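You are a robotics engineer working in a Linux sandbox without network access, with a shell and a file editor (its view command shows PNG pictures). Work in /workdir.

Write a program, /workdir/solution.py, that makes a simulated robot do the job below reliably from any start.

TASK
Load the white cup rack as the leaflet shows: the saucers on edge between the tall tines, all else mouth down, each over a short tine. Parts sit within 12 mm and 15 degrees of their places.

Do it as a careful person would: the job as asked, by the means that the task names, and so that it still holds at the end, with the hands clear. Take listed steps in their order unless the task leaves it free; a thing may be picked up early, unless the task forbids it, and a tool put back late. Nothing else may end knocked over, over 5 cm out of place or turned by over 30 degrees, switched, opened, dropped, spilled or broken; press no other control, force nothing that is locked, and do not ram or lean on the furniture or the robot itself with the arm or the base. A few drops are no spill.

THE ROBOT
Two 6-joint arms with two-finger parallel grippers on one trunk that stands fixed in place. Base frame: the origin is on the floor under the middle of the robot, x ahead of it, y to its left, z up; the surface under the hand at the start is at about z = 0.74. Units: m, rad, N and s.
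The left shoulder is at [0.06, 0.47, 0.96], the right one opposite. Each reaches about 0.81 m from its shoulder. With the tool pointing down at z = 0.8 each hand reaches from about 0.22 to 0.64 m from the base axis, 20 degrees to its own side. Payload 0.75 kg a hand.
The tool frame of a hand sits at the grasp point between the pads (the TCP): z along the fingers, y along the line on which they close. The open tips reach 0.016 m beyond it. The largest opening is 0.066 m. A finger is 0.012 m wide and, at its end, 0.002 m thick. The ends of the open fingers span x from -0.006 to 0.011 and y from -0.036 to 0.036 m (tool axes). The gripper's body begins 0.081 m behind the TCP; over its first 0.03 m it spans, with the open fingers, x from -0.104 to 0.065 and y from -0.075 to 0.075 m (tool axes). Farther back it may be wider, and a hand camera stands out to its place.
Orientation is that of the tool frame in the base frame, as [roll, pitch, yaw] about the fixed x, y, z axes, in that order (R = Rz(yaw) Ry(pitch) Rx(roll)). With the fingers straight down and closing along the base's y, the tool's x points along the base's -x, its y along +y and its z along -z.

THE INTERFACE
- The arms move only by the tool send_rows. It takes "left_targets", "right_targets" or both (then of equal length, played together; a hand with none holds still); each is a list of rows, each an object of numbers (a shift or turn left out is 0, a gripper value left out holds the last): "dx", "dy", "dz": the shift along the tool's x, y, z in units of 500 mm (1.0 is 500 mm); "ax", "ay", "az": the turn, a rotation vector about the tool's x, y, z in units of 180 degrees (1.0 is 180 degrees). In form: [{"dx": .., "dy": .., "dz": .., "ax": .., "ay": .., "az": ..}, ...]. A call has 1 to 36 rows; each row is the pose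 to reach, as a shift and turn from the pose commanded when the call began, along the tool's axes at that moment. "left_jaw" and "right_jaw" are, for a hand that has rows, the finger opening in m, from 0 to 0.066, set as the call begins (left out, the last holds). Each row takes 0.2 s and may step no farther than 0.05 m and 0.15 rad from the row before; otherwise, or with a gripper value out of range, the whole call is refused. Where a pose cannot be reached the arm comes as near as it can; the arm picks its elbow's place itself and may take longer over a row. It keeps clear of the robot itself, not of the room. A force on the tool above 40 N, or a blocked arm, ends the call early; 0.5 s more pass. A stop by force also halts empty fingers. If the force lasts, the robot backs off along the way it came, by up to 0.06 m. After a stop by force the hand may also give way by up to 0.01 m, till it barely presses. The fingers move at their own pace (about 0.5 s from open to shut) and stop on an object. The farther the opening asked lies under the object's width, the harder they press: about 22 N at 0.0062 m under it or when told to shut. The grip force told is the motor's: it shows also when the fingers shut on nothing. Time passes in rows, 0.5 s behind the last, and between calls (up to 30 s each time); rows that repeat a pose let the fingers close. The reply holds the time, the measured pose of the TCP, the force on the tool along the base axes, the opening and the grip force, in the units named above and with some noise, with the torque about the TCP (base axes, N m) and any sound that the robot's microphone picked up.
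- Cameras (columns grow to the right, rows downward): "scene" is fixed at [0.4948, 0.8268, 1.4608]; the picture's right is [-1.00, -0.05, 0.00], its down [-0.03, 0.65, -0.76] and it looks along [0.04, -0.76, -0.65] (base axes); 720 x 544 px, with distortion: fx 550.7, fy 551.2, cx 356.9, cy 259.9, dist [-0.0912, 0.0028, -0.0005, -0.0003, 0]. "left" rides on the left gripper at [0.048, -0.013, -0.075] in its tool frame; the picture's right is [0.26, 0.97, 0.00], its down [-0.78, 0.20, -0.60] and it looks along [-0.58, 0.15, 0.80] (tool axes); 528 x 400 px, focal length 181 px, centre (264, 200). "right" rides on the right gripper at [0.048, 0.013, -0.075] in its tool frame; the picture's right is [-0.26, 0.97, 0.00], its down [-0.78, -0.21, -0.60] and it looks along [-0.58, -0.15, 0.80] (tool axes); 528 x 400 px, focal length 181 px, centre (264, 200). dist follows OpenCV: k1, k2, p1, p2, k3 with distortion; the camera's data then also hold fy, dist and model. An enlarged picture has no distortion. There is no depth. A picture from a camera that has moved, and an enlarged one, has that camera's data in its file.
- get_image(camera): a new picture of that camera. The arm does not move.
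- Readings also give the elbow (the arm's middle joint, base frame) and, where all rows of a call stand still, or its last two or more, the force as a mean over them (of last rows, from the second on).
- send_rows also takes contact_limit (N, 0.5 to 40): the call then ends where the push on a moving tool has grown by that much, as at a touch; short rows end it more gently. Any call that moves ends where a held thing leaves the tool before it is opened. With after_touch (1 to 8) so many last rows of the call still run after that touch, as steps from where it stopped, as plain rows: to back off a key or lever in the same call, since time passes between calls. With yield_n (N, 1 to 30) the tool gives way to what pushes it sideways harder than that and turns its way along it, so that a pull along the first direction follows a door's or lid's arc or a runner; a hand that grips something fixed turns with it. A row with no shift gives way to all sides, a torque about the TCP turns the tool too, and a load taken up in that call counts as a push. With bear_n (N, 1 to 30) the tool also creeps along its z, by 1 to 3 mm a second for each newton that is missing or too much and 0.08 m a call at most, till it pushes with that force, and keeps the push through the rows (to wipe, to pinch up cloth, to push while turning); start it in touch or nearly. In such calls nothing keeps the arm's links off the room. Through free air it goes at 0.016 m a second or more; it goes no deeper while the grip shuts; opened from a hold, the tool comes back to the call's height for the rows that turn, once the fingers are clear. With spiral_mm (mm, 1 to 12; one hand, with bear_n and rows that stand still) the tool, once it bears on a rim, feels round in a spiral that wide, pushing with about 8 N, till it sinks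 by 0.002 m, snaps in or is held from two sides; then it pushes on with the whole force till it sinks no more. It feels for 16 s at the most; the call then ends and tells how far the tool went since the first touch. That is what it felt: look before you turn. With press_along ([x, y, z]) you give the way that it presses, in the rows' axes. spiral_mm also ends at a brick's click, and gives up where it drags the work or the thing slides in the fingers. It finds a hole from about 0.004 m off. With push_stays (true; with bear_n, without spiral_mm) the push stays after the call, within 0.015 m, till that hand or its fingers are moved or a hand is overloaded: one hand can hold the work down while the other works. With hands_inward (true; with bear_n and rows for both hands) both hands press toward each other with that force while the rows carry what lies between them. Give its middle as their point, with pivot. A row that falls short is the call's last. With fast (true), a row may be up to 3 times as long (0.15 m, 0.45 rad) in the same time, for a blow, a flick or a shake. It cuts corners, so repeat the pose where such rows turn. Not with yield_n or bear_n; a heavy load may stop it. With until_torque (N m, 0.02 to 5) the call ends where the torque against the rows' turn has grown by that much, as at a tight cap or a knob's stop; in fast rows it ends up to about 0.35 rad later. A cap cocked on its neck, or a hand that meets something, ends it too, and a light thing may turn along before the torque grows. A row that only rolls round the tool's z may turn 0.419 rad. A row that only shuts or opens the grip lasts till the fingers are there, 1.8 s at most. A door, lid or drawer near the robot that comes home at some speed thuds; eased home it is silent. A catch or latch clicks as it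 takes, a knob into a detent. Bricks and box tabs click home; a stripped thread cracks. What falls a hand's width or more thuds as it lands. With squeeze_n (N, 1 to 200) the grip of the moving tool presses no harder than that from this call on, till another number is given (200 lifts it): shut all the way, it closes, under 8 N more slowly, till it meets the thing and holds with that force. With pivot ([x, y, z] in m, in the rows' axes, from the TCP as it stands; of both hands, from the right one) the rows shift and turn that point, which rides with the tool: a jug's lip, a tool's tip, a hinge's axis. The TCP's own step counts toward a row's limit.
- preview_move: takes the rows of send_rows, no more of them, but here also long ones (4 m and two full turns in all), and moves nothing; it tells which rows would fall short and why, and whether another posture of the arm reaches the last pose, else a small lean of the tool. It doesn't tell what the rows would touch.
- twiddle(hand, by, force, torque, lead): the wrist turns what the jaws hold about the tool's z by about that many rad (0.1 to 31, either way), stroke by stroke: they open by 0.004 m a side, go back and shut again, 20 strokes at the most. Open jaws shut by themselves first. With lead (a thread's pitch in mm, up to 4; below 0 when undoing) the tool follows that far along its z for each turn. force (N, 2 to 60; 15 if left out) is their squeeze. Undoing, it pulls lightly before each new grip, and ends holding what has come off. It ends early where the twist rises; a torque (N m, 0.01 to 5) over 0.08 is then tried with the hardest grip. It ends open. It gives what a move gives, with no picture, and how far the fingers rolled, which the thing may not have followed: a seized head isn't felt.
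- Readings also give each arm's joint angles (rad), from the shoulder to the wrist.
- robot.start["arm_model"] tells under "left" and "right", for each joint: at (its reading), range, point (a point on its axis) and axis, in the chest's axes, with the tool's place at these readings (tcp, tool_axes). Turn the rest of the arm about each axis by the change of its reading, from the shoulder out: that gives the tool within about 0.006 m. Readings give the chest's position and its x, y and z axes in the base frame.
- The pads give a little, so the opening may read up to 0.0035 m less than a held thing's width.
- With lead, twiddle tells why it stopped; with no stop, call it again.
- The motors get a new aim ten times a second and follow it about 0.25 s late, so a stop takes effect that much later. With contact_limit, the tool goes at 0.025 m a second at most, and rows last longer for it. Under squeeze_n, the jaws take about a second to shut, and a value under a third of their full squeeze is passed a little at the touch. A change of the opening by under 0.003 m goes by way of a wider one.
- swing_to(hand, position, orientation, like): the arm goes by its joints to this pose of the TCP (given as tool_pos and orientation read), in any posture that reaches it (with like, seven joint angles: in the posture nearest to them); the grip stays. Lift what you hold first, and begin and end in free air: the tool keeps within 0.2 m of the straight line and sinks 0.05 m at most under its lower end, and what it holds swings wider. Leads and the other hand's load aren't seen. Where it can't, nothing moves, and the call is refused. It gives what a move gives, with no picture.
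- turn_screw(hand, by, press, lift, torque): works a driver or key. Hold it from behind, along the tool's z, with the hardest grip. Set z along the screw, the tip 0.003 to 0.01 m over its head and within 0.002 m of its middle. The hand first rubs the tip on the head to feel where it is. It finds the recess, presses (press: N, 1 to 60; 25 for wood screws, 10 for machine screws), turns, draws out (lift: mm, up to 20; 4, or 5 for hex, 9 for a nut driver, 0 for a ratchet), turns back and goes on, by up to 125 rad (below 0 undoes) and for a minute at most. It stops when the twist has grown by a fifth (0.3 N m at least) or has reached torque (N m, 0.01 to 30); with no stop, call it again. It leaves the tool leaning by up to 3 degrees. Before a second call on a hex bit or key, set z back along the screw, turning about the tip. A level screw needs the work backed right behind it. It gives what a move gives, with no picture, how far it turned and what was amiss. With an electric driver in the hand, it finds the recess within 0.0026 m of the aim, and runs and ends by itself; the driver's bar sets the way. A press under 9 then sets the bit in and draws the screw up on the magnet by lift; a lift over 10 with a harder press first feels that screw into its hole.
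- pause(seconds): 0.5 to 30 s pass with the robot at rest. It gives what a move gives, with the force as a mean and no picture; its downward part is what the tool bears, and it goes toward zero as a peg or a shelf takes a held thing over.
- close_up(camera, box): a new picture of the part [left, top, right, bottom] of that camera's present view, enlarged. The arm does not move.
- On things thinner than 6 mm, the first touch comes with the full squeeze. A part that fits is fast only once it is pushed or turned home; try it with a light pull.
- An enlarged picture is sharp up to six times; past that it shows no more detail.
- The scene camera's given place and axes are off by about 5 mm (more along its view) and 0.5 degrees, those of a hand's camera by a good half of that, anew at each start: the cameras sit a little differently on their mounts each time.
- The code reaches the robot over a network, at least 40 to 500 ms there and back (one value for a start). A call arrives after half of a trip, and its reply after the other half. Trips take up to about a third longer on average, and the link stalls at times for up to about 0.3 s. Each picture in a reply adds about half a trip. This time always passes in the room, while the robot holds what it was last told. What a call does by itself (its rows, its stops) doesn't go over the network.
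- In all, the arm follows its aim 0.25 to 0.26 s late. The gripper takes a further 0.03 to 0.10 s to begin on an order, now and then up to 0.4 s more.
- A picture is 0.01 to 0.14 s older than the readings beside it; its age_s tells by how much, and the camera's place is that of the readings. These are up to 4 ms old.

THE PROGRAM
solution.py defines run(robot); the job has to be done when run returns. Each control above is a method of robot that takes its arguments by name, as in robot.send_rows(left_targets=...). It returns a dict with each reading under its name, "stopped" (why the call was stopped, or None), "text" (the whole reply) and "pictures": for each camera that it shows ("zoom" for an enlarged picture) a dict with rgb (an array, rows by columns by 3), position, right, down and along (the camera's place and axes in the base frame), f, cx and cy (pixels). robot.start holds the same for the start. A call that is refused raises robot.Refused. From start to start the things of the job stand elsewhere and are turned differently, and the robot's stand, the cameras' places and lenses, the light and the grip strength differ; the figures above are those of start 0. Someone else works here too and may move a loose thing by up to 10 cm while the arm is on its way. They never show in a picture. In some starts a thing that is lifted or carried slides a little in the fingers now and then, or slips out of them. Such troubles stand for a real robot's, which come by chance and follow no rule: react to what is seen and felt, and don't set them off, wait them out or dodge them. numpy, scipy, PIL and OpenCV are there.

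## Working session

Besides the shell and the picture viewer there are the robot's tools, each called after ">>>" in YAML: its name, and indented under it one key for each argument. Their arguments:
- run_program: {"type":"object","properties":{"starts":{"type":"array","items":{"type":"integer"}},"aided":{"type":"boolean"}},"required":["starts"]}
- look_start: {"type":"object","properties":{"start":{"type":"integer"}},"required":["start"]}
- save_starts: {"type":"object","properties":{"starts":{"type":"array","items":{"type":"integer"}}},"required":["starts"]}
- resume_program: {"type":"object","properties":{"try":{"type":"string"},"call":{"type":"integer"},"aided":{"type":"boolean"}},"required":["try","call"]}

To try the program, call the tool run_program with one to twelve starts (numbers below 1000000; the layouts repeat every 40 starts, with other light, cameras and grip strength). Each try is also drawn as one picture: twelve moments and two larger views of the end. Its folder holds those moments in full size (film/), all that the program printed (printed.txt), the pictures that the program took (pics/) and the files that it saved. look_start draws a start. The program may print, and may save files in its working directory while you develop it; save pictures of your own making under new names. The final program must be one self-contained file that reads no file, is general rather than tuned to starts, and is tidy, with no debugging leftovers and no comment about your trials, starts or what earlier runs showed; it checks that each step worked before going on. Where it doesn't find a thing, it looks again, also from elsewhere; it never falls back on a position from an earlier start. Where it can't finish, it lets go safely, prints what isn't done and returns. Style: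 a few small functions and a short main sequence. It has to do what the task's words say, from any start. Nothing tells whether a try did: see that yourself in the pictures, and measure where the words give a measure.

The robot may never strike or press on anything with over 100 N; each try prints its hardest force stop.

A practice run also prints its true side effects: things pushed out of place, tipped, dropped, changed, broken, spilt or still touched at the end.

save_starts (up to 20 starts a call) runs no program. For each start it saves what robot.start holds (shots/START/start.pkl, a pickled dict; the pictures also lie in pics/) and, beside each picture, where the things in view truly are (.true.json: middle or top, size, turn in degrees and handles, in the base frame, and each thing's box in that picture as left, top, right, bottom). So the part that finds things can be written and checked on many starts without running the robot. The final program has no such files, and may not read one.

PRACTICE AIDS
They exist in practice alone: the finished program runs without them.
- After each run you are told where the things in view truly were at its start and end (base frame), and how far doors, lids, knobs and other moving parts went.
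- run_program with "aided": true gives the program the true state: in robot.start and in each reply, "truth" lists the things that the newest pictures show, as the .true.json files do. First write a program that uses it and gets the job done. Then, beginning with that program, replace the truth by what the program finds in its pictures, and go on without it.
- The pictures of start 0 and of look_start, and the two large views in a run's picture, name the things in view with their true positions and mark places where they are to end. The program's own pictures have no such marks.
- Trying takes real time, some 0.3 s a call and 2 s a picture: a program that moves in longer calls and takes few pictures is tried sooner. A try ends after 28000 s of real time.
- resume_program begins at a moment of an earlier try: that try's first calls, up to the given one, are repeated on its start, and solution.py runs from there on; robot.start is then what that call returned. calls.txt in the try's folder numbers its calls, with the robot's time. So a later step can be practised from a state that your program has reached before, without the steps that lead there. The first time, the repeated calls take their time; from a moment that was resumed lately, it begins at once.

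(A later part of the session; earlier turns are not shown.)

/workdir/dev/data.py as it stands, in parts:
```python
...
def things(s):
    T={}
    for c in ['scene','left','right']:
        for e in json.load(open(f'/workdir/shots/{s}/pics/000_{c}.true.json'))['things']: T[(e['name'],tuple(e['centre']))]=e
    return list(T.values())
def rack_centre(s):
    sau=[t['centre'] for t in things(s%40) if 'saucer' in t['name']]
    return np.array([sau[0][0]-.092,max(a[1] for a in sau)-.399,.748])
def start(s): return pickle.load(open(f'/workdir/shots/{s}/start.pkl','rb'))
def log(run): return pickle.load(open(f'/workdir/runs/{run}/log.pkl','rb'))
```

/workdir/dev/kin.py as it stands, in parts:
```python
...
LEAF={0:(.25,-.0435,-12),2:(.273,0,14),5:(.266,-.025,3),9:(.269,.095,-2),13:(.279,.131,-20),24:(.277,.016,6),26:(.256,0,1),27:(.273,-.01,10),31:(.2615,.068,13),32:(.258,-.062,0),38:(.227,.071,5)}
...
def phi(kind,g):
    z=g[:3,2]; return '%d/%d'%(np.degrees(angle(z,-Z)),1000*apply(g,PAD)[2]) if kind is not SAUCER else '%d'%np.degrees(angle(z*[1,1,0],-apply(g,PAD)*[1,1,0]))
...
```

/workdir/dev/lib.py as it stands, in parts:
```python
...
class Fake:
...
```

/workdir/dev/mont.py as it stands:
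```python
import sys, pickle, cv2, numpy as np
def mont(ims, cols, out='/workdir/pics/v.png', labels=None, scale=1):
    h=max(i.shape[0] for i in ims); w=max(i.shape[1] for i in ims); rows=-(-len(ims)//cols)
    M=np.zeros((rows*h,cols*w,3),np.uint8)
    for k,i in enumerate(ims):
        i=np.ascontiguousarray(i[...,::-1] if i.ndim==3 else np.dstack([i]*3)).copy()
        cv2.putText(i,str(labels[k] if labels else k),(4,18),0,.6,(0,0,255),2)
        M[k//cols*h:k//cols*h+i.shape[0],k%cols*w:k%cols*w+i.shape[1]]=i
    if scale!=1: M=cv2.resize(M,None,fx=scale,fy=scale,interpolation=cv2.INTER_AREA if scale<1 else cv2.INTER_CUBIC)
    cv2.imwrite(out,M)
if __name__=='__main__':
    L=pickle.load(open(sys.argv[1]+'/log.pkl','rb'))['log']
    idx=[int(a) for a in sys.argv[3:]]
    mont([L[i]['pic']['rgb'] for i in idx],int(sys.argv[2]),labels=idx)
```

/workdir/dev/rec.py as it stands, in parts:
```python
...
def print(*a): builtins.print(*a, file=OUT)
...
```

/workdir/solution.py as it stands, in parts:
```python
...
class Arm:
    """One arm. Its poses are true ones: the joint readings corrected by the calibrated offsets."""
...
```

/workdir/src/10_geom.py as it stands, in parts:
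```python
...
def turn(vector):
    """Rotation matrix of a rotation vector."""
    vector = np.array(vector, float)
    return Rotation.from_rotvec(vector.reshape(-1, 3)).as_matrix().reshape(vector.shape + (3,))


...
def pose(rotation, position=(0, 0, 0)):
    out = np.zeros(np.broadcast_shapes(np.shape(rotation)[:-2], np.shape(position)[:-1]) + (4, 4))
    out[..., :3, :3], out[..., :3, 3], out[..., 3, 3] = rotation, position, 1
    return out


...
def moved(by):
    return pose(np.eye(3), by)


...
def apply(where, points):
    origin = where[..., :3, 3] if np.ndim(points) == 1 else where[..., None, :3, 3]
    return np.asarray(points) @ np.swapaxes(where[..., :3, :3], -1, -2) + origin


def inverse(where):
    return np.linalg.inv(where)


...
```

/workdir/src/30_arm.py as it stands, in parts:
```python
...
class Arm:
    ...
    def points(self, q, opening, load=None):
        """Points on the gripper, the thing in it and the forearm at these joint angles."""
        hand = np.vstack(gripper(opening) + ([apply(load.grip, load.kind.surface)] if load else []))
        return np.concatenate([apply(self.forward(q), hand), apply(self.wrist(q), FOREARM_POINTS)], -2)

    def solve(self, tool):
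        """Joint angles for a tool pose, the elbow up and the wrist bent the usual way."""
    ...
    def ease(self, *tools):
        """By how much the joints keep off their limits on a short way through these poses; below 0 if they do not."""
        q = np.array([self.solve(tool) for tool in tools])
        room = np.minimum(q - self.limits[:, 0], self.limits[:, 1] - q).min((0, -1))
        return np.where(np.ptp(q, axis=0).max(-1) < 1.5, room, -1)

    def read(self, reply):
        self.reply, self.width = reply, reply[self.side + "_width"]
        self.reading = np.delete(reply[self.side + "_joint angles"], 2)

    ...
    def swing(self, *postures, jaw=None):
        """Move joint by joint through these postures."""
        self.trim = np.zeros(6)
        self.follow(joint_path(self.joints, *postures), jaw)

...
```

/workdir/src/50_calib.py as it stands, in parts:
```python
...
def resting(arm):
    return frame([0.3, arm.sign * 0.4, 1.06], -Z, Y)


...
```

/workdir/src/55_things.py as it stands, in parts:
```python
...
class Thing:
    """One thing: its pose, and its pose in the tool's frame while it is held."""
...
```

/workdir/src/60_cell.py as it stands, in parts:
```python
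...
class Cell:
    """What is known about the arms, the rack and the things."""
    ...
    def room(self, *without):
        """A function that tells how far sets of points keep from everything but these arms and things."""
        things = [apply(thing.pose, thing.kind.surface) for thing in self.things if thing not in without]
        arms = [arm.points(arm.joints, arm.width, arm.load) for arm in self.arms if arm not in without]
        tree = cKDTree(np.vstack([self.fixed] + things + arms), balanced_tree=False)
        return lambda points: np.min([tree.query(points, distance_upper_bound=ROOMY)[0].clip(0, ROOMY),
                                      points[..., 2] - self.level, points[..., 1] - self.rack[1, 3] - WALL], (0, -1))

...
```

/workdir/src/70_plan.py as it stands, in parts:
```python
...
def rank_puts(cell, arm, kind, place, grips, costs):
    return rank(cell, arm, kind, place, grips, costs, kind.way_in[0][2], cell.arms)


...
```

```bash
cd /workdir; cat src/60_cell.py src/70_plan.py src/80_moves.py src/90_main.py; cat dev/kin.py
```

```text
# ---------------------------------------------------------------- the room, and moving and looking in it

ROOMY = 0.035  # more room than this is of no use
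WALL = -0.63  # the wall on the right, in the rack's frame
RAISE = np.array([0, -0.14, 0, 0, 0, 0])  # lifts the hand at the shoulder
PEGS = np.vstack([segment([x, y, -0.06], [x, y, 0.021], 0.004) for x in (-0.0235, 0.0235) for y in (-0.012, 0.012)]
                 + [box([x - 0.007, -0.035, -0.06], [x + 0.007, 0.035, -0.047], 0.006) for x in (-0.042, 0.042)])


class Cell:
    """What is known about the arms, the rack and the things."""

    def __init__(self, arms):
        self.arms, self.things = arms, []
        self.rack, views = calibrate(arms)
        self.level = self.rack[2, 3] - 0.003  # between the mat and the bare table
        self.leaflet = find_leaflet(views, self.rack)
        self.fixed = np.vstack([apply(self.rack, RACK), apply(self.leaflet, Leaflet.surface)])

    def other(self, arm):
        return self.arms[arm is self.arms[0]]

    def nearer(self, point):
        return min(self.arms, key=lambda arm: length(point - arm.shoulder))

    def loose(self, kind):
        return [thing for thing in self.things if thing.kind is kind and not thing.loaded]

    def room(self, *without):
        """A function that tells how far sets of points keep from everything but these arms and things."""
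        things = [apply(thing.pose, thing.kind.surface) for thing in self.things if thing not in without]
        arms = [arm.points(arm.joints, arm.width, arm.load) for arm in self.arms if arm not in without]
        tree = cKDTree(np.vstack([self.fixed] + things + arms), balanced_tree=False)
        return lambda points: np.min([tree.query(points, distance_upper_bound=ROOMY)[0].clip(0, ROOMY),
                                      points[..., 2] - self.level, points[..., 1] - self.rack[1, 3] - WALL], (0, -1))

    def travel(self, arm, tool, jaw=None):
        """Move to a pose by the joints, on the way that keeps clearest of everything."""
        room, start, goal, ways = self.room(arm), arm.joints, arm.solve(tool), []
        tucked = [np.r_[q[0], -0.1, 1.3, q[3:]] for q in (start, goal)]
        for via in [[start + a * RAISE, goal + b * RAISE] for a, b in sorted(product(range(3), range(3)), key=sum)] + [
                [start + RAISE, *tucked, goal + RAISE], [start + RAISE, arm.solve(resting(arm)), goal + RAISE]]:
            path = joint_path(start, *via, goal)
            free = room(arm.points(np.vstack([start, path]), max(arm.width, jaw or 0), arm.load)[:, ::3])
            if free.min() > min(free[0], free[-1], 0.012) - 0.003:
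                ways.append((shortfall(free[1:-1], ROOMY).sum() + 0.01 * len(path), path))
                if free[2:-2].min(initial=1) > ROOMY - 0.005:
                    break
        if not ways:
            raise Trouble(f"the {arm.side} arm has no free way")
        arm.swing(*min(ways, key=lambda way: way[0])[1], jaw=jaw)

    def rest(self, arm):
        self.travel(arm, resting(arm), None if arm.load else OPEN)

    def look(self, arm, point, radius):
        """An enlarged picture of what lies round a point; what the other hand may cover is marked."""
        view, other = arm.look(point + radius * np.vstack([np.eye(3), -np.eye(3)])), self.other(arm)
        view.hide([apply(other.pose, part) for part in gripper(other.width)])
        return view

    def gaze(self, arm, point, distance, cost):
        """Bring a camera to where it sees a point; `cost` judges the directions from the point to the camera."""
        tools = gazes(arm, point, distance * np.array([1, 1.2, 1.5]), (15, 30, 45, 60, 75, 88))
        postures, eyes = arm.solve(tools), apply(tools, arm.mount[:3, 3]) - point
        costs = cost(unit(eyes)) + 2 * length(eyes) / distance + 0.2 * np.abs(postures - arm.joints).sum(1)
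        room = self.room(arm)
        for best in np.argsort(costs)[:300]:
            if room(arm.points(postures[best], OPEN)[::3]) > 0.03:
                return self.travel(arm, tools[best], OPEN)
        raise Trouble(f"the {arm.side} camera finds no place to look from")

    def scan(self, spots, radius, kinds):
        """Look at spots from two sides each and bring the list of loose things there up to date."""
        views, used = [], set()
        for spot in spots:
            arm = self.nearer(spot)
            for each in used - {arm}:
                self.rest(each)
            self.gaze(arm, spot, 0.15 + radius, lambda way: 3 * np.abs(angle(way, Z) - 0.35))
            views.append(self.look(arm, spot, radius))
            first, used = views[-1].pose[:3, 3] - spot, {arm}
            self.gaze(arm, spot, 0.15 + radius, lambda way: 4 * np.abs(angle(way, first) - 0.6) + 2 * angle(way, Z))
            views.append(self.look(arm, spot, radius))
        for kind in kinds:
            area = grid(*(np.arange(each.min() - radius, each.max() + radius, kind.step) for each in spots.T[:2]), [0])
            area = area[length(area[:, None, :2] - spots[:, :2]).min(1) < radius]
            for thing in self.loose(kind):
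                if fitness(views, kind, thing.pose, 0.006, unseen=1) < 0.3:
                    self.things.remove(thing)
            for thing in detect(views, kind, area, self.level):
                self.note(thing)
        return views

    def note(self, thing):
        """Add a thing that was seen, unless it is a picture on the leaflet or a worse sight of a known one."""
        ahead, aside, _ = apply(inverse(self.leaflet), thing.middle)
        same = [other for other in self.things if length(other.middle - thing.middle) < 0.032]
        if (ahead < 0 or abs(aside) > 0.21) and all(thing.seen > min(t.seen, 0.55) and not t.loaded for t in same):
            self.things = [other for other in self.things if other not in same] + [thing]

    def note_stand(self):
        """The stand's pegs are round each saucer."""
        self.fixed = np.vstack([self.fixed] + [thing.middle + PEGS for thing in self.loose(SAUCER)])

# ---------------------------------------------------------------- choosing grips

ABOVE = 0.08  # from how high a hand comes down on a thing
AWAY = 0.075  # from how far a hand comes to the other's load
SPINS = spun(Z, circle(24))
ATTITUDES = pairs(pairs(spun(Z, circle(12)), spun(Y, np.radians([90, 110, 135, 160]))), spun(Z, circle(12)))


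def rank(cell, arm, kind, where, grips, costs, rise, without):
    """Rank the ways to stand with one of these grips at a thing's pose, coming from above.

    Gives the best few as their costs, their tool poses and the grips' indices."""
    tools = pairs(where @ SPINS, grips)
    ease = arm.ease(tools, shifted(tools, rise * Z))
    costs = (np.tile(costs, len(SPINS)) + 2 * shortfall(ease, 0.2) + angle(tools[:, :3, 2], -Z) ** 2
             + 8 * tools[:, 2, 1] ** 2 * (kind is not SAUCER) + 0.1 * np.abs(arm.solve(tools)[:, 5]))
    order = np.array([i for i in np.argsort(costs) if ease[i] > 0.02 and costs[i] < 6], int)
    room, found = cell.room(*without), []
    for batch in np.array_split(order, len(order) // 40 + 1):
        if not len(batch) or len(found) > 8 and costs[batch[0]] > sorted(found)[0][0] + 0.3:
            break
        points = arm.points(arm.solve(tools[batch]), opening_for(kind, without))
        free = np.min([room(points + height * Z) for height in (0, 0.02)], 0)
        found += [(costs[i] + 6 * shortfall(f, 0.014), i) for i, f in zip(batch, free) if f > 0.002]
    return [(cost, tools[i], i % len(grips)) for cost, i in sorted(found)]


def opening_for(kind, without):
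    """How wide the fingers open: fully to take a thing, and just enough to let it go."""
    return kind.opening if any(isinstance(each, Thing) for each in without) else kind.release


def rank_puts(cell, arm, kind, place, grips, costs):
    return rank(cell, arm, kind, place, grips, costs, kind.way_in[0][2], cell.arms)


def room_between(kind, held, grips):
    """How far a hand that comes to each of these grips keeps from one that holds the thing at another."""
    fingers = np.vstack(gripper(kind.opening) + gripper(kind.release - 0.01)[:2])
    tree = cKDTree(apply(held, fingers), balanced_tree=False)
    return tree.query(apply(grips, fingers[::2]), distance_upper_bound=0.015)[0].min(1).clip(0, 0.015)


def best_partner(kind, held, choices):
    """Of (cost, index) choices among a kind's grips, those that go best with a grip, each turned round the thing."""
    grips = pairs(SPINS[::2], kind.grips[[index for _, index in choices]])
    free = room_between(kind, held, grips)
    costs = np.tile([cost for cost, _ in choices], len(SPINS) // 2) + 6 * shortfall(free, 0.012)
    return [(costs[i], grips[i]) for i in np.argsort(costs) if free[i] > 0.005]


def next_grips(cell, holder, place):
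    """The grips with which the other hand should take a thing on its way to a place; none if it can be put there."""
    thing, taker = holder.load, cell.other(holder)
    kind, held = thing.kind, inverse(thing.grip)
    direct = rank_puts(cell, holder, kind, place, held[None], [0])
    last = {arm: list({index: (cost, index) for cost, _, index in
                       rank_puts(cell, arm, kind, place, kind.grips, kind.grip_costs)[::-1]}.values())
            for arm in cell.arms}
    last = {arm: sorted(choices)[:6] for arm, choices in last.items() if choices}
    if direct and direct[0][0] < min([choices[0][0] for choices in last.values()], default=9) + 2:
        return []
    options = best_partner(kind, held, last[taker]) if taker in last else []
    for final in [kind.grips[choices[0][1]] for choices in last.values()]:
        plain = [(2 + kind.grip_costs[index], index) for index in kind.plain_grips]
        onward = [(cost + each[0][0], index) for cost, index in plain
                  for each in [best_partner(kind, final, [(min(c[0][0] for c in last.values()), index)])] if each]
        options += best_partner(kind, held, onward) if onward else []
    if not options and not direct:
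        raise Trouble(f"there is no way to bring the {kind.name} to its place")
    options.sort(key=lambda option: option[0])
    return [(cost, grip) for cost, grip in options[:6] if cost < options[0][0] + 1]


def meeting(cell, holder, options):
    """Where two hands best meet, low over the rack: the holder's pose and the taker's grip."""
    thing, taker = holder.load, cell.other(holder)
    spots = apply(cell.rack, grid((-0.08, -0.02, 0.04), (-0.12, -0.06, 0, 0.06, 0.12), (0.15, 0.19, 0.24)))
    tools = pairs(moved(spots), ATTITUDES)
    ease = holder.ease(tools, backed(tools, AWAY))
    tools, ease = tools[ease > 0.1], ease[ease > 0.1]
    costs = (2 * shortfall(ease, 0.35) + 0.2 * np.abs(holder.solve(tools) - holder.joints).sum(1)
             + 8 * length(tools[:, :3, 3] - apply(cell.rack, [-0.03, 0, 0.05])))
    takes = pairs(tools @ thing.grip, [grip for _, grip in options])
    ease = taker.ease(takes, backed(takes, AWAY))
    costs = (np.add.outer(costs, [cost for cost, _ in options]).ravel() + 2 * shortfall(ease, 0.35)
             + 0.1 * np.abs(taker.solve(takes)[:, 3:] - [0, 1, 0]).sum(1) + 99 * (ease < 0.1))
    room = cell.room(*cell.arms)
    for best in np.argsort(costs)[:min(1500, (costs < 99).sum())]:
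        tool, take = tools[best // len(options)], takes[best]
        if all(room(arm.points(arm.solve(np.array([each, backed(each, AWAY)])), OPEN, arm.load)[:, ::3]).min() > 0.025
               for arm, each in ((holder, tool), (taker, take))):
            return tool, options[best % len(options)][1]
    raise Trouble("the hands cannot meet")

# ---------------------------------------------------------------- picking, handing over and putting

def approach(arm, tool, step=0.015):
    arm.line(tool, step)
    arm.settle(tool)


def holds(arm, kind):
    return kind.narrowest < arm.width < kind.release + 0.002


def close_on(arm, thing):
    """Shut the fingers on a thing, which they bring to their middle."""
    arm.jaw(0, 6)
    if not holds(arm, thing.kind):
        raise Trouble(f"the {arm.side} hand did not get hold of the {thing.kind.name}")
    grip = inverse(arm.pose) @ thing.pose
    if thing.kind is not SAUCER:
        grip = frame(grip[:3, 3] * (X + Z), grip[:3, 2] * (X + Z), grip[:3, 1])
    else:
        grip[1, 3] += (thing.kind.grips[0, :3, 1] @ apply(inverse(grip), PAD) - thing.kind.grips[0, :3, 1]
                       @ apply(thing.kind.grips[0], PAD)) * np.sign(grip[:3, :3] @ thing.kind.grips[0, :3, 1])[1]
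    arm.load, thing.grip = thing, grip


def check_grip(cell, holder):
    """See with both cameras how a thing sits in the fingers."""
    thing, tool = holder.load, holder.pose
    if not holds(holder, thing.kind):
        raise Trouble(f"the {thing.kind.name} has left the {holder.side} hand")
    guess = tool @ thing.grip
    views = [cell.look(arm, guess[:3, 3], thing.kind.radius + 0.03) for arm in cell.arms]
    thing.pose = refine(views, thing.kind, guess, [0.012, 0.003, 0.012], [0.05, 0.3, 0.05], tool[:3, :3], stay=0.03)
    thing.grip = inverse(tool) @ thing.pose
    return views


def pick(cell, thing):
    """Look closely at a thing and lift it."""
    kind, arm = thing.kind, cell.nearer(thing.middle)
    views = cell.scan(thing.middle[None], 0.1, [kind, *kind.neighbours])
    thing = min(cell.loose(kind), key=lambda each: length(each.middle - thing.middle) - 0.1 * each.seen, default=None)
    if thing is None or fitness(views, kind, thing.pose) < 0.42:
        raise Trouble(f"the {kind.name} is not where it was")
    ways = rank(cell, arm, kind, thing.pose, kind.grips, kind.grip_costs, ABOVE, [arm, thing])
    if not ways:
        thing.seen -= 0.2
        raise Trouble(f"the {kind.name} cannot be reached")
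    tool = ways[0][1]
    cell.travel(arm, shifted(tool, ABOVE * Z), OPEN)
    arm.settle(shifted(tool, ABOVE * Z), 0.003)
    views, before = views * (kind is SAUCER) + [cell.look(arm, thing.middle, kind.radius + 0.035)], thing.middle
    thing.pose = refine(views, kind, thing.pose, [0.008, 0.008, 0], 0.1 * Z, stay=0.03)
    if fitness(views[-1:], kind, thing.pose, unseen=0.5) < 0.35:
        raise Trouble(f"the {kind.name} has been moved")
    tool = shifted(tool, thing.middle - before)
    if kind.opening < OPEN:
        arm.jaw(kind.opening)
    approach(arm, shifted(tool, 0.045 * Z))
    approach(arm, tool, 0.012)
    close_on(arm, thing)
    cell.things.remove(thing)
    arm.line(shifted(tool, max(ABOVE, kind.way_in[0][2]) * Z), 0.015)
    return arm


def hand_over(cell, holder, options):
    """Let the other hand take the thing with one of these grips."""
    thing, taker = holder.load, cell.other(holder)
    tool, grip = meeting(cell, holder, options)
    cell.rest(taker)
    cell.travel(holder, tool)
    cell.travel(taker, backed(holder.pose @ thing.grip @ grip, AWAY), OPEN)
    check_grip(cell, holder)
    take = thing.pose @ grip
    if taker.ease(take, backed(take, AWAY)) < 0 or room_between(thing.kind, inverse(thing.grip), grip[None]) < 0.003:
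        raise Trouble(f"the {thing.kind.name} has slid in the fingers")
    if thing.kind.opening < OPEN:
        taker.jaw(thing.kind.opening)
    approach(taker, backed(take, 0.055))
    approach(taker, take, 0.012)
    close_on(taker, thing)
    holder.load = None
    holder.jaw(thing.kind.opening)
    holder.line(backed(holder.pose, AWAY), 0.015)
    cell.rest(holder)
    return taker


def put(cell, arm, place):
    """Lower the thing in a hand to a place, let go and see whether it is there."""
    thing, kind, watcher = arm.load, arm.load.kind, cell.other(arm)
    ways = rank_puts(cell, arm, kind, place, inverse(thing.grip)[None], [0])
    cell.travel(arm, shifted(ways[0][1], kind.way_in[0]))
    arm.settle(shifted(ways[0][1], kind.way_in[0]), 0.003)
    fingers = arm.pose[:3, 2]
    cell.gaze(watcher, apply(arm.pose, thing.grip[:3, 3]) - 0.03 * Z, 0.25, lambda way: 3 * np.abs(angle(way, fingers) - 2))
    check_grip(cell, arm)
    ways = rank_puts(cell, arm, kind, place, inverse(thing.grip)[None], [0])
    tool = min((each for _, each, _ in ways), key=lambda each: length(turn_of(each[:3, :3] @ arm.pose[:3, :3].T)), default=None)
    if tool is None or length(turn_of(tool[:3, :3] @ arm.pose[:3, :3].T)) > 0.5:
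        raise Trouble(f"the {kind.name} has slid in the fingers")
    for shift in kind.way_in:
        approach(arm, shifted(tool, shift), 0.012)
    arm.load, thing.pose = None, place
    cell.things.append(thing)
    arm.jaw(min(arm.width + 0.012, OPEN))
    arm.line(shifted(tool, ABOVE * Z), 0.015)
    arm.jaw(OPEN)
    views = [cell.look(each, thing.middle, kind.radius + 0.04) for each in cell.arms]
    thing.pose = refine(views, kind, place, [0.012, 0.012, 0.005], 0.15, stay=0.05)
    thing.loaded = (length(thing.middle - place[:3, 3]) < 0.009 and angle(thing.pose[:3, 2], place[:3, 2]) < 0.2
                    and fitness(views, kind, thing.pose, unseen=0.5) > 0.25)
    cell.rest(watcher)
    if not thing.loaded:
        raise Trouble(f"the {kind.name} is not at its place")

# ---------------------------------------------------------------- the job

SEARCH = {SAUCER: [(0.09, 0.33)], CUP: [(-0.07, 0.33)],
          GLASS: [(-0.06, -0.4), (0.16, -0.42), (0.2, -0.2)], EGG_CUP: [(-0.08, -0.33)]}


def survey(cell, kind):
    spots = apply(cell.rack, np.column_stack([SEARCH[kind], [0.03] * len(SEARCH[kind])]))
    cell.scan(spots, 0.18, [kind, *kind.neighbours])


def recover(cell):
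    """After a trouble: forget loads that are gone, and bring the hands back up."""
    for arm in cell.arms:
        arm.jaw(0 if arm.load else min(arm.width + 0.012, OPEN))
        if arm.load and not holds(arm, arm.load.kind):
            arm.load = None
    for arm in sorted(cell.arms, key=lambda arm: arm.load is not None):
        room = cell.room(arm)
        ways = [each for each in (shifted(arm.pose, 0.07 * Z), backed(arm.pose, 0.07)) if arm.ease(each) > -0.1]
        if ways and room(arm.points(arm.joints, arm.width, arm.load)) < 0.02:
            arm.line(max(ways, key=lambda each: room(arm.points(arm.solve(each), arm.width, arm.load))))
        if not arm.load:
            cell.rest(arm)


def load(cell, kind, place):
    """Bring a thing of a kind to a place in the rack; tells whether that worked."""
    for attempt in range(6):
        try:
            if attempt:
                recover(cell)
            holder = next((arm for arm in cell.arms if arm.load), None)
            if not holder:
                if attempt or not cell.loose(kind):
                    survey(cell, kind)
                if not cell.loose(kind):
                    raise Trouble(f"no {kind.name} is to be seen")
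                holder = pick(cell, min(cell.loose(kind), key=lambda thing: length(thing.middle - place[:3, 3]) - thing.seen))
            for _ in range(3):
                options = next_grips(cell, holder, place)
                if not options:
                    put(cell, holder, place)
                    return True
                holder = hand_over(cell, holder, options)
        except Trouble as trouble:
            print(trouble)
    return False


def run(robot):
    cell = Cell([Arm(robot, "left"), Arm(robot, "right")])
    for kind in KINDS:
        survey(cell, kind)
        if kind is SAUCER:
            cell.note_stand()
        for place in cell.rack @ kind.places:
            if not load(cell, kind, place):
                print(f"not done: a {kind.name} is not in the rack")
        for arm in cell.arms:
            cell.rest(arm)
"""kinematic dry run of the planner: python3 kin.py starts..."""
import sys,time,traceback
exec(open('/workdir/dev/lib.py').read())
N=dict(rows=0,calls=0)
def send(self,poses,jaw=None):
    N['rows']+=len(poses); N['calls']+=1
    self.reading=self.aim.copy()
    if jaw is not None: self.width=jaw if jaw>0 else (.0045 if CUR[0] is SAUCER else 2*CUR[0].radius-.005)
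Arm.send=send; Arm.lead=lambda self,q:q.copy(); Arm.settle=lambda *a,**k:None
Cell.look=lambda *a:type('V',(),dict(pose=a[1].pose@a[1].mount))
refine=lambda views,kind,g,*a,**k:g
fitness=lambda *a,**k:np.array([1.])
detect=lambda *a:[]
LEAF={0:(.25,-.0435,-12),2:(.273,0,14),5:(.266,-.025,3),9:(.269,.095,-2),13:(.279,.131,-20),24:(.277,.016,6),26:(.256,0,1),27:(.273,-.01,10),31:(.2615,.068,13),32:(.258,-.062,0),38:(.227,.071,5)}
CUR=[None]; TXT=[]
def phi(kind,g):
    z=g[:3,2]; return '%d/%d'%(np.degrees(angle(z,-Z)),1000*apply(g,PAD)[2]) if kind is not SAUCER else '%d'%np.degrees(angle(z*[1,1,0],-apply(g,PAD)*[1,1,0]))
def wrap(name,f):
    g=globals()[name]
    def h(*a,**k):
        r=g(*a,**k); f(r,*a); return r
    globals()[name]=h
def on_close(r,arm,thing): TXT.append('%s%s@%d'%(arm.side[0],phi(thing.kind,inverse(thing.grip)),np.degrees(angle(arm.pose[:3,2],-Z))))
wrap('close_on',on_close)
LAST=[None]
def on_rank(r,cell,arm,kind,where,grips,costs,rise,without):
    if r: LAST[0]=(r[0][0],1000*cell.room(*without)(arm.points(arm.solve(r[0][1]),opening_for(kind,without))),np.degrees(angle(r[0][1][:3,2],-Z)))
    if r and any(isinstance(e,Thing) for e in without): TXT.append('(c%.1f f%d)'%LAST[0][:2])
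wrap('rank',on_rank)
wrap('put',lambda r,*a:TXT.append('put(c%.1f f%d t%d)'%LAST[0]))
def dry(s,kinds=KINDS):
    global calibrate,find_leaflet
    rack=moved(data.rack_centre(s)+[.002,0,0]); st=data.start(s); rng=np.random.default_rng(s)
    calibrate=lambda arms:(rack,[]); l=LEAF.get(s,(.3,.05,0)); find_leaflet=lambda *a:rack@pose(turn(np.radians(l[2])*Z),[l[0],l[1],-.008])
    arms=[Arm(Fake(st),'left'),Arm(Fake(st),'right')]
    for a in arms: a.swing(a.solve(resting(a)))
    cell=Cell(arms)
    for t in data.things(s):
        k=KINDS_BY[t['name']]; c=np.array(t['centre'])
        R=turn(np.pi/2*X) if k is SAUCER else np.eye(3) if t['tilt']<30 else turn((rng.normal()*.3+(0 if c[0]-rack[0,3]>.2 else -1.57))*Z)@turn(1.47*Y)
        cell.things.append(Thing(k,pose(R,c),.6))
    cell.note_stand(); t0=time.process_time()
    for kind in KINDS:
        CUR[0]=kind
        for place in cell.rack@kind.places:
            if not cell.loose(kind): continue
            TXT.clear(); t=time.process_time()
            if kind not in kinds:
                th=cell.loose(kind)[0]; th.pose=place; th.loaded=True; continue
            ok=load(cell,kind,place); print(s,kind.name[-5:],'ok' if ok else 'FAIL','%.0fs'%(time.process_time()-t),*TXT)
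        for a in arms: cell.rest(a)
    print(s,'cpu %.0f'%(time.process_time()-t0),N); N.update(rows=0,calls=0)
if __name__=='__main__':
    for s in sys.argv[1:]: dry(int(s))
```

```bash
cd /workdir; cat dev/lib.py dev/rec.py dev/mk.sh dev/data.py; head -30 layouts.txt
```

```text
import glob, sys, pickle, numpy as np
sys.path.insert(0,'/workdir/dev')
for f in sorted(glob.glob('/workdir/src/[1-9]*.py')): exec(compile(open(f).read(),f,'exec'))
import data
from mont import mont
np.set_printoptions(precision=4, suppress=True, linewidth=200)
def diff(A, B): return np.r_[(B[:3, 3] - A[:3, 3]) * 1000, np.degrees(turn_of(B[:3, :3] @ A[:3, :3].T))].round(1)
class Fake:
    def __init__(s,start): s.start=start
def dots(im,px,col=(255,0,0),r=1):
    for u in px.reshape(-1,2):
        if np.abs(u).max()<5000: cv2.circle(im,tuple(np.round(u).astype(int).tolist()),r,col,-1)
    return im
def pics(run):
    """(index, picture) of a recorded run"""
    D=data.log(run); return D,[(i,list(o['pictures'].values())[0]) for i,(n,k,o) in enumerate(D['log']) if o.get('pictures')]
def arms_of(D):
    A={s:Arm(Fake(D['start']),s) for s in ('left','right')}
    for s,a in A.items(): a.offset,a.mount,a.told_mount=D['keep']['cal'][s]
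    return A
def views_of(run):
    """D, arms, list of (side, tag, calibrated view)"""
    D=data.log(run); A=arms_of(D); out=[]
    for i,(side,tag) in D['keep']['tags'].items():
        v=View(list(D['log'][i][2]['pictures'].values())[0]); v.pose=A[side].camera(v); out.append((side,tag,v))
    return D,A,out
def fix_of(D):
    s=[t['centre'] for t in D['start']['truth'] if 'saucer' in t['name']]
    return D['keep']['rack']@inverse(pose(np.eye(3),[s[0][0]-.090,max(t[1] for t in s)-.399,MAT]))
KINDS_BY={'espresso saucer':SAUCER,'espresso cup':CUP,'shot glass':GLASS,'egg cup':EGG_CUP}
def draw(v,kind,P,col=(255,0,255),im=None,hid=True):
    if im is None:
        im=v.rgb.copy()
        if hid: im[v.hidden]=im[v.hidden]//2+np.uint8([0,0,60])
    px,_=outlines(v,kind,P[None],48); return dots(im,px,col,1)
def truths(D):
    T={}
    for o in [D['start']]+[o for n,k,o in D['log']]:
        for t in o.get('truth') or []: T.setdefault((t['name'],tuple(np.round(t['centre'],2))),t)
    return list(T.values())
def own_mask(v,arm,w=OPEN):
    T=v.pose@inverse(arm.mount); v.hide([apply(T,f) for f in gripper(w)[:3]])

# ---- development recorder
import builtins, io, pickle, time, traceback
np.set_printoptions(precision=4, suppress=True, linewidth=200)
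OUT = io.StringIO(); LOG = []; KEEP = {}
def print(*a): builtins.print(*a, file=OUT)
def diff(A, B): return np.r_[(B[:3, 3] - A[:3, 3]) * 1000, np.degrees(turn_of(B[:3, :3] @ A[:3, :3].T))].round(1)
class Rec:
    def __init__(s, robot): s.r, s.start, s.Refused, s.n, s.truth, s.t = robot, robot.start, robot.Refused, 0, None, 0
    def __getattr__(s, name):
        def call(**kw):
            out = getattr(s.r, name)(**kw); s.n += 1
            if out.get('pictures'): s.truth = out.get('truth')
            s.t = out.get('t', s.t)
            LOG.append((name, {k: v for k, v in kw.items() if 'targets' not in k}, out)); return out
        return call
def keep_cal(arms, rack): KEEP.update(rack=rack, cal={a.side: (a.offset, a.mount, a.told_mount) for a in arms})
def recorded(main):
    def run(robot):
        try: main(Rec(robot))
        except Exception: print(traceback.format_exc())
        open('out.txt', 'w').write(OUT.getvalue())
        pickle.dump(dict(log=LOG, start=robot.start, keep=KEEP), open('log.pkl', 'wb'))
    return run
def restore(robot, run):
    D = pickle.load(open('/workdir/runs/%s/log.pkl' % run, 'rb')); now = robot.start
    robot.start = D['start']; arms = Arm(robot, 'left'), Arm(robot, 'right')
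    for a in arms:
        a.offset, a.mount, a.told_mount = D['keep']['cal'][a.side]; a.read(now); a.aim = a.reading.copy()
    KEEP.update(rack=D['keep']['rack'], cal=D['keep']['cal'])
    sau = [t['centre'] for t in D['start']['truth'] if 'saucer' in t['name']]
    true_rack = pose(np.eye(3), [sau[0][0] - .090, max(t[1] for t in sau) - .399, MAT])
    KEEP['fix'] = D['keep']['rack'] @ inverse(true_rack)
    for a in arms: park(a)
    return arms, D['keep']['rack'], D['start']['truth']
def true_at(t): return apply(KEEP['fix'], t['centre'])
def tell(robot, arm, name, tag, cam=None):
    """truth of the thing nearest to the tool"""
    v = (cam or arm).look(); T = arm.pose
    c = [t for t in robot.truth if name in t['name']]
    if not c: print(tag, 'not in view'); return v
    t = min(c, key=lambda t: np.linalg.norm(true_at(t) - T[:3, 3]))
    print(tag, robot.n, 'in tool', (apply(inverse(T), true_at(t)) * 1000).round(1), 'at', t['centre'], 'yaw', t['yaw'], 'tilt', t['tilt'], 'w %.1f' % (arm.width * 1000), 'grip', arm.reply[arm.side + '_grasp_force'], 'tool z', T[:3, 2].round(2), 'y', T[:3, 1].round(2))
    return v
def go(arm, G, tag=None, **kw):
    assert arm.ease(G) > 0, (tag, arm.solve(G))
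    arm.line(G, **kw); a = diff(G, arm.pose); arm.settle(G)
    if tag: print(tag, a, diff(G, arm.pose))
def sw(arm, G):
    assert arm.ease(G) > 0, arm.solve(G)
    arm.swing(arm.solve(G))
def back(G, d): return shifted(G, -d * G[:3, 2])
#!/bin/bash
# usage: mk.sh experiment.py  -> solution.py = src modules + recorder + experiment
cd /workdir; cat src/[1-9]*.py dev/rec.py "$@" > solution.py; python3 -m py_compile solution.py && wc -l solution.py
import json, pickle, numpy as np
def things(s):
    T={}
    for c in ['scene','left','right']:
        for e in json.load(open(f'/workdir/shots/{s}/pics/000_{c}.true.json'))['things']: T[(e['name'],tuple(e['centre']))]=e
    return list(T.values())
def rack_centre(s):
    sau=[t['centre'] for t in things(s%40) if 'saucer' in t['name']]
    return np.array([sau[0][0]-.092,max(a[1] for a in sau)-.399,.748])
def start(s): return pickle.load(open(f'/workdir/shots/{s}/start.pkl','rb'))
def log(run): return pickle.load(open(f'/workdir/runs/{run}/log.pkl','rb'))
0 cam [0.4948 0.8268 1.4608] 551 sh [0.06, 0.47, 0.0] [0.0, 0.0001, 0.9599] 16
    gg cup (488,-230,770) (488,-322,770) (406,-230,770) (406,-322,770)
    so cup (505,430,775) (505,335,775) (413,430,775) (393,352,775)
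    saucer (620,449,808) (620,403,808) (620,357,808) (620,311,808)
     glass (657,-191,778) (779,-284,760 T85) (573,-225,778) (629,-446,770)
1 cam [0.1539 0.4821 1.6806] 477 sh [0.06, 0.47, 0.0] [-0.0, 0.0, 0.9601] 16
    gg cup (388,-280,770) (388,-372,770) (307,-263,770) (316,-366,770)
    so cup (405,380,775) (405,285,775) (313,380,775) (313,285,775)
    saucer (520,399,808) (520,353,808) (520,307,808) (520,261,808)
     glass (604,-433,778) (498,-509,760 T84) (567,-246,778) (701,-287,770)
2 cam [-0.1723  0.6417  1.6924] 691 sh [0.06, 0.47, 0.0] [0.0001, 0.0, 0.9599] 16
    gg cup (488,-380,770) (478,-465,770) (424,-379,770) (406,-472,770)
    so cup (505,280,775) (505,185,775) (413,280,775) (413,185,775)
    saucer (620,299,808) (620,253,808) (620,207,808) (620,161,808)
     glass (781,-527,760 T84) (624,-395,778) (436,-601,770) (586,-502,778)
3 cam [0.3937 0.5044 1.6735] 477 sh [0.06, 0.47, 0.0] [0.0001, 0.0, 0.9599] 16
    gg cup (488,-330,770) (488,-422,770) (393,-328,770) (413,-413,770)
    so cup (505,330,775) (505,235,775) (413,330,775) (413,235,775)
    saucer (620,349,808) (620,303,808) (620,257,808) (620,211,808)
     glass (675,-431,778) (480,-549,760 T84) (674,-544,770) (562,-465,778)
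4 cam [0.0892 0.5998 1.6312] 514 sh [0.06, 0.47, 0.0] [-0.0, 0.0, 0.9598] 16
    gg cup (379,-238,770) (388,-322,770) (306,-230,770) (293,-317,770)
    so cup (405,430,775) (405,335,775) (313,430,775) (313,335,775)
    saucer (520,449,808) (520,403,808) (520,357,808) (520,311,808)
     glass (530,-316,778) (672,-205,770) (670,-377,770) (285,-421,770)
5 cam [0.0826 0.6191 1.6456] 542 sh [0.06, 0.47, 0.0] [-0.0002, 0.0, 0.9599] 16
    gg cup (502,-234,770) (495,-311,770) (407,-214,770) (406,-322,770)
    so cup (505,430,775) (505,335,775) (413,430,775) (418,342,775)
    saucer (620,449,808) (620,403,808) (620,357,808) (620,311,808)
     glass (691,-288,778) (346,-446,760 T84) (555,-381,778) (715,-458,760 T84)
```

View /workdir/start0/pics/000_scene.png

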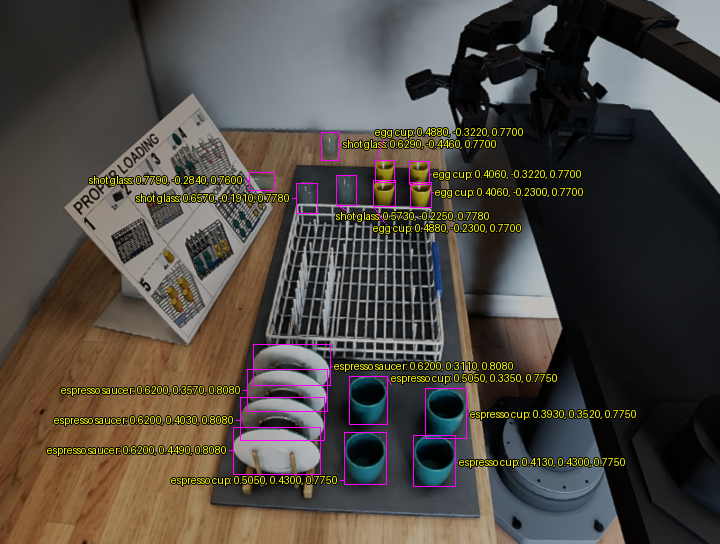

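```bash
cd /workdir/dev; cat > t30.py <<'EOF'
exec(open('/workdir/dev/kin.py').read().replace("__name__=='__main__'","False"))
def setup(s):
    global calibrate,find_leaflet
    rack=moved(data.rack_centre(s)+[.002,0,0]); st=data.start(s)
    calibrate=lambda arms:(rack,[]); l=LEAF.get(s,(.3,.05,0)); find_leaflet=lambda *a:rack@pose(turn(np.radians(l[2])*Z),[l[0],l[1],-.008])
    arms=[Arm(Fake(st),'left'),Arm(Fake(st),'right')]
    for a in arms: a.swing(a.solve(resting(a)))
    return Cell(arms)
seen=set()
for s in range(40):
    c=tuple(data.rack_centre(s).round(2))
    if c in seen: continue
    seen.add(c); cell=setup(s); print(s,c)
    if len(seen)>4: continue
    for kind in KINDS:
        for place in cell.rack@kind.places:
            t=time.process_time(); out=[]
            for arm in cell.arms:
                r=rank_puts(cell,arm,kind,place,kind.grips,kind.grip_costs)
                out.append('%s n%d'%(arm.side[0],len(r))+(' c%.1f %s f%d e%.2f'%(r[0][0],phi(kind,kind.grips[r[0][2]]),1000*cell.room(*cell.arms)(arm.points(arm.solve(r[0][1]),kind.release)),arm.ease(r[0][1])) if r else ''))
            print('  ',kind.name[-5:],(apply(inverse(cell.rack),place[:3,3])*1000).round(),*out,'%.1fs'%(time.process_time()-t))
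            th=Thing(kind,place,1); th.loaded=True; cell.things.append(th)
EOF
export OMP_NUM_THREADS=1 OPENBLAS_NUM_THREADS=1; timeout 550 python3 t30.py
```

```text
0 (np.float64(0.53), np.float64(0.05), np.float64(0.75))
   aucer [74. 12. 69.] l n22 c2.7 30 f10 e0.08 r n0 0.2s
   aucer [74. 57. 69.] l n18 c1.2 30 f14 e0.19 r n0 0.2s
   aucer [ 74. 102.  69.] l n25 c0.5 15 f15 e0.21 r n0 0.2s
   aucer [ 74. 148.  69.] l n30 c0.5 15 f15 e0.33 r n0 0.2s
   o cup [-33.  53.  35.] l n23 c0.1 165/0 f14 e0.31 r n0 0.3s
   o cup [-33. 142.  35.] l n114 c0.8 165/0 f9 e0.34 r n0 1.5s
   o cup [-99.  53.  35.] l n30 c0.1 180/0 f14 e0.31 r n3 c5.9 135/1 f2 e0.07 0.4s
   o cup [-99. 142.  35.] l n99 c1.5 165/-8 f9 e0.32 r n0 1.0s
   glass [ 99. -65.  38.] l n0 r n0 0.0s
   glass [  99. -142.   38.] l n0 r n18 c2.8 150/-14 f9 e0.05 0.2s
   glass [ 33. -65.  38.] l n4 c3.2 119/-11 f12 e0.05 r n28 c0.9 135/-4 f15 e0.15 0.3s
   glass [  33. -142.   38.] l n0 r n20 c0.7 150/-5 f11 e0.17 0.1s
   g cup [-33. -65.  30.] l n21 c0.4 150/0 f15 e0.15 r n36 c0.3 150/0 f15 e0.23 0.3s
   g cup [ -33. -142.   30.] l n2 c6.4 135/-6 f3 e0.03 r n124 c1.3 165/-1 f11 e0.07 0.7s
   g cup [-99. -65.  30.] l n36 c1.3 165/-7 f12 e0.11 r n17 c0.4 165/-1 f11 e0.17 0.5s
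   g cup [ -99. -142.   30.] l n3 c5.8 150/0 f2 e0.07 r n146 c2.3 165/-7 f7 e0.36 1.0s
1 (np.float64(0.43), np.float64(0.0), np.float64(0.75))
   aucer [74. 12. 69.] l n29 c1.6 30 f18 e0.12 r n26 c0.5 15 f17 e0.26 0.3s
   aucer [74. 58. 69.] l n23 c0.5 15 f15 e0.21 r n15 c1.4 30 f14 e0.15 0.2s
   aucer [ 74. 102.  69.] l n19 c0.2 0 f15 e0.23 r n0 0.1s
   aucer [ 74. 148.  69.] l n24 c0.2 0 f15 e0.37 r n0 0.1s
   o cup [-33.  54.  35.] l n43 c0.1 180/0 f13 e0.26 r n23 c0.3 150/0 f13 e0.26 0.4s
   o cup [-33. 142.  35.] l n103 c0.7 165/0 f9 e0.44 r n3 c5.8 135/-6 f3 e0.09 0.9s
   o cup [-99.  54.  35.] l n33 c0.1 180/0 f14 e0.38 r n20 c0.5 165/0 f14 e0.12 0.6s
   o cup [-99. 142.  35.] l n103 c1.5 165/-8 f9 e0.43 r n7 c5.2 150/0 f2 e0.09 1.3s
   glass [ 99. -65.  38.] l n0 r n29 c0.3 150/-5 f14 e0.27 0.2s
   glass [  99. -142.   38.] l n0 r n71 c0.4 165/-5 f12 e0.15 0.2s
   glass [ 33. -65.  38.] l n10 c2.1 135/-4 f10 e0.07 r n39 c0.1 165/-5 f22 e0.32 0.5s
   glass [  33. -142.   38.] l n0 r n74 c0.1 180/-6 f12 e0.33 0.3s
   g cup [-33. -65.  30.] l n22 c0.3 150/0 f13 e0.23 r n56 c0.1 180/-1 f17 e0.28 0.4s
   g cup [ -33. -142.   30.] l n4 c3.8 135/-6 f6 e0.07 r n95 c0.5 165/-1 f11 e0.44 0.6s
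   g cup [-99. -65.  30.] l n41 c1.1 165/-7 f12 e0.13 r n45 c0.1 180/-1 f13 e0.41 0.6s
   g cup [ -99. -142.   30.] l n4 c5.9 150/0 f2 e0.06 r n158 c1.1 165/-1 f8 e0.41 1.1s
2 (np.float64(0.53), np.float64(-0.1), np.float64(0.75))
   aucer [74. 12. 69.] l n0 r n27 c0.5 15 f17 e0.27 0.1s
   aucer [74. 58. 69.] l n0 r n22 c1.2 30 f14 e0.23 0.1s
   aucer [ 74. 102.  69.] l n0 r n26 c1.7 15 f10 e0.11 0.1s
   aucer [ 74. 148.  69.] l n9 c3.5 30 f10 e0.03 r n0 0.0s
   o cup [-33.  54.  35.] l n20 c1.4 150/0 f13 e0.05 r n29 c0.2 165/0 f14 e0.16 0.3s
   o cup [-33. 142.  35.] l n42 c1.1 165/-8 f11 e0.16 r n26 c2.1 150/0 f8 e0.06 0.5s
   o cup [-99.  54.  35.] l n18 c3.5 150/-7 f8 e0.02 r n30 c0.2 165/0 f14 e0.27 0.5s
   o cup [-99. 142.  35.] l n78 c2.0 165/-8 f8 e0.17 r n23 c2.6 150/-7 f7 e0.15 1.0s
   glass [ 99. -65.  38.] l n0 r n22 c0.3 150/-5 f17 e0.20 0.2s
   glass [  99. -142.   38.] l n0 r n55 c0.7 150/-5 f10 e0.23 0.3s
   glass [ 33. -65.  38.] l n0 r n37 c0.1 165/-5 f19 e0.26 0.2s
   glass [  33. -142.   38.] l n0 r n75 c0.1 180/-6 f12 e0.20 0.3s
   g cup [-33. -65.  30.] l n0 r n61 c0.0 180/-1 f17 e0.26 0.3s
   g cup [ -33. -142.   30.] l n0 r n97 c0.5 165/-1 f11 e0.42 0.8s
   g cup [-99. -65.  30.] l n0 r n42 c0.0 180/-1 f13 e0.42 0.4s
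   g cup [ -99. -142.   30.] l n0 r n158 c1.1 165/-1 f8 e0.39 1.1s
3 (np.float64(0.53), np.float64(-0.05), np.float64(0.75))
   aucer [74. 12. 69.] l n0 r n21 c1.2 30 f18 e0.21 0.1s
   aucer [74. 58. 69.] l n0 r n24 c1.9 15 f10 e0.09 0.1s
   aucer [ 74. 102.  69.] l n18 c3.2 30 f10 e0.05 r n0 0.1s
   aucer [ 74. 148.  69.] l n19 c1.3 30 f14 e0.15 r n0 0.1s
   o cup [-33.  54.  35.] l n22 c0.3 150/0 f13 e0.21 r n24 c0.3 150/0 f13 e0.19 0.2s
   o cup [-33. 142.  35.] l n69 c1.0 165/-8 f11 e0.29 r n1 c6.5 135/-6 f2 e0.04 0.5s
   o cup [-99.  54.  35.] l n22 c0.4 165/0 f14 e0.13 r n26 c0.6 165/0 f14 e0.11 0.4s
   o cup [-99. 142.  35.] l n101 c2.0 165/-8 f8 e0.32 r n7 c5.4 150/0 f2 e0.07 1.7s
   glass [ 99. -65.  38.] l n0 r n25 c0.8 150/-5 f17 e0.10 0.2s
   glass [  99. -142.   38.] l n0 r n40 c0.9 150/-5 f10 e0.14 0.3s
   glass [ 33. -65.  38.] l n0 r n34 c0.2 165/-5 f19 e0.15 0.2s
   glass [  33. -142.   38.] l n0 r n37 c0.2 165/-5 f12 e0.28 0.2s
   g cup [-33. -65.  30.] l n0 r n59 c0.1 165/-1 f16 e0.33 0.5s
   g cup [ -33. -142.   30.] l n0 r n100 c0.5 165/-1 f11 e0.33 0.9s
   g cup [-99. -65.  30.] l n1 c7.2 135/-6 f2 e0.03 r n41 c0.1 180/-1 f13 e0.33 0.5s
   g cup [ -99. -142.   30.] l n0 r n150 c1.1 165/-1 f8 e0.30 1.3s
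4 (np.float64(0.43), np.float64(0.05), np.float64(0.75))
6 (np.float64(0.48), np.float64(-0.05), np.float64(0.75))
7 (np.float64(0.43), np.float64(-0.05), np.float64(0.75))
10 (np.float64(0.53), np.float64(0.0), np.float64(0.75))
11 (np.float64(0.48), np.float64(0.0), np.float64(0.75))
19 (np.float64(0.48), np.float64(0.05), np.float64(0.75))
24 (np.float64(0.58), np.float64(0.0), np.float64(0.75))
34 (np.float64(0.48), np.float64(-0.1), np.float64(0.75))
```

```bash
cd /workdir/dev; cat > t31.py <<'EOF'
exec(open('/workdir/dev/lib.py').read())
print(np.array(data.start(0)['arm_model']['left']['range']))
for s in (0,2,5,9,13,24,26,27,31,32,38):
    D=data.log('012_start%d'%s)
    print(s,[D['keep']['cal'][a][0].round(3) for a in ('left','right')])
    q=np.array([o[a+'_joint angles'] for n,k,o in D['log'] for a in ('left','right') if a+'_joint angles' in o]); print('    ',q.min(0),q.max(0))
EOF
export OMP_NUM_THREADS=1 OPENBLAS_NUM_THREADS=1; timeout 550 python3 t31.py
```

```text
[[-3.0543  3.0543]
 [-1.8151  1.2217]
 [ 0.      0.    ]
 [ 0.0349  3.1067]
 [-3.0543  3.0543]
 [-1.8326  2.1991]
 [-3.0543  3.0543]]
0 [array([ 0.016,  0.003, -0.004, -0.011, -0.03 ,  0.041]), array([-0.003,  0.006, -0.002, -0.026,  0.018, -0.008])]
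     [-0.464 -0.66   0.     0.499 -1.197  0.422 -2.827] [1.635 0.881 0.    2.632 1.183 1.805 2.794]
2 [array([-0.013,  0.002, -0.004,  0.038,  0.03 , -0.02 ]), array([-0.01 , -0.003,  0.009,  0.019, -0.004,  0.003])]
     [-0.358 -0.691  0.     0.586 -1.14   0.38  -2.491] [1.536 0.922 0.    2.604 1.108 1.799 2.826]
5 [array([-0.005, -0.002, -0.001,  0.015, -0.015,  0.041]), array([-0.006, -0.001, -0.002,  0.026, -0.031, -0.021])]
     [-0.44  -0.628  0.     0.545 -1.155  0.377 -2.824] [1.63  0.846 0.    2.608 1.168 1.791 2.564]
9 [array([-0.015, -0.001, -0.001,  0.027,  0.01 , -0.011]), array([-0.007,  0.   ,  0.005,  0.02 , -0.011, -0.051])]
     [-0.576 -0.744  0.     0.529 -1.019  0.445 -2.679] [1.822 0.979 0.    2.655 1.018 1.787 2.775]
13 [array([ 0.014,  0.004, -0.002, -0.044,  0.014, -0.023]), array([ 0.012, -0.002,  0.005, -0.021,  0.004,  0.072])]
     [-0.23  -0.654  0.     0.646 -1.052  0.449 -2.805] [1.73  0.84  0.    2.628 1.087 1.758 2.74 ]
24 [array([-0.003, -0.004,  0.   ,  0.039, -0.004,  0.037]), array([-0.005,  0.   ,  0.004, -0.011,  0.019, -0.005])]
     [-0.187 -0.424  0.     0.534 -1.084  0.415 -2.745] [1.487 0.838 0.    2.239 1.171 1.74  2.323]
26 [array([ 0.026,  0.003, -0.008, -0.015, -0.035,  0.043]), array([ 0.007,  0.005,  0.005, -0.074,  0.036, -0.   ])]
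     [-0.145 -1.038  0.     0.538 -1.021  0.454 -2.738] [1.953 0.763 0.    2.759 0.991 1.798 2.714]
27 [array([-0.019,  0.001, -0.004,  0.016,  0.062, -0.019]), array([ 0.047,  0.001,  0.004, -0.095, -0.031,  0.006])]
     [-0.166 -0.588  0.     0.52  -1.065  0.414 -2.761] [1.777 0.853 0.    2.69  1.115 1.792 2.789]
31 [array([ 0.013,  0.006, -0.002, -0.073, -0.001, -0.005]), array([ 0.012,  0.003, -0.002, -0.003, -0.047,  0.002])]
     [-0.187 -0.716  0.     0.548 -1.171  0.4   -2.808] [1.653 0.878 0.    2.658 1.119 1.805 2.801]
32 [array([-0.011, -0.002, -0.003,  0.016,  0.   , -0.082]), array([ 0.001, -0.002,  0.001,  0.022, -0.038, -0.061])]
     [-0.595 -0.901  0.     0.508 -1.033  0.358 -2.82 ] [1.861 0.834 0.    2.716 1.018 1.805 2.705]
38 [array([-0.02 , -0.004, -0.006,  0.074, -0.026, -0.02 ]), array([ 0.007,  0.005, -0.006, -0.036,  0.001, -0.023])]
     [-0.609 -0.593  0.     0.541 -1.141  0.557 -2.737] [1.627 0.82  0.    2.592 1.136 1.791 2.787]
```

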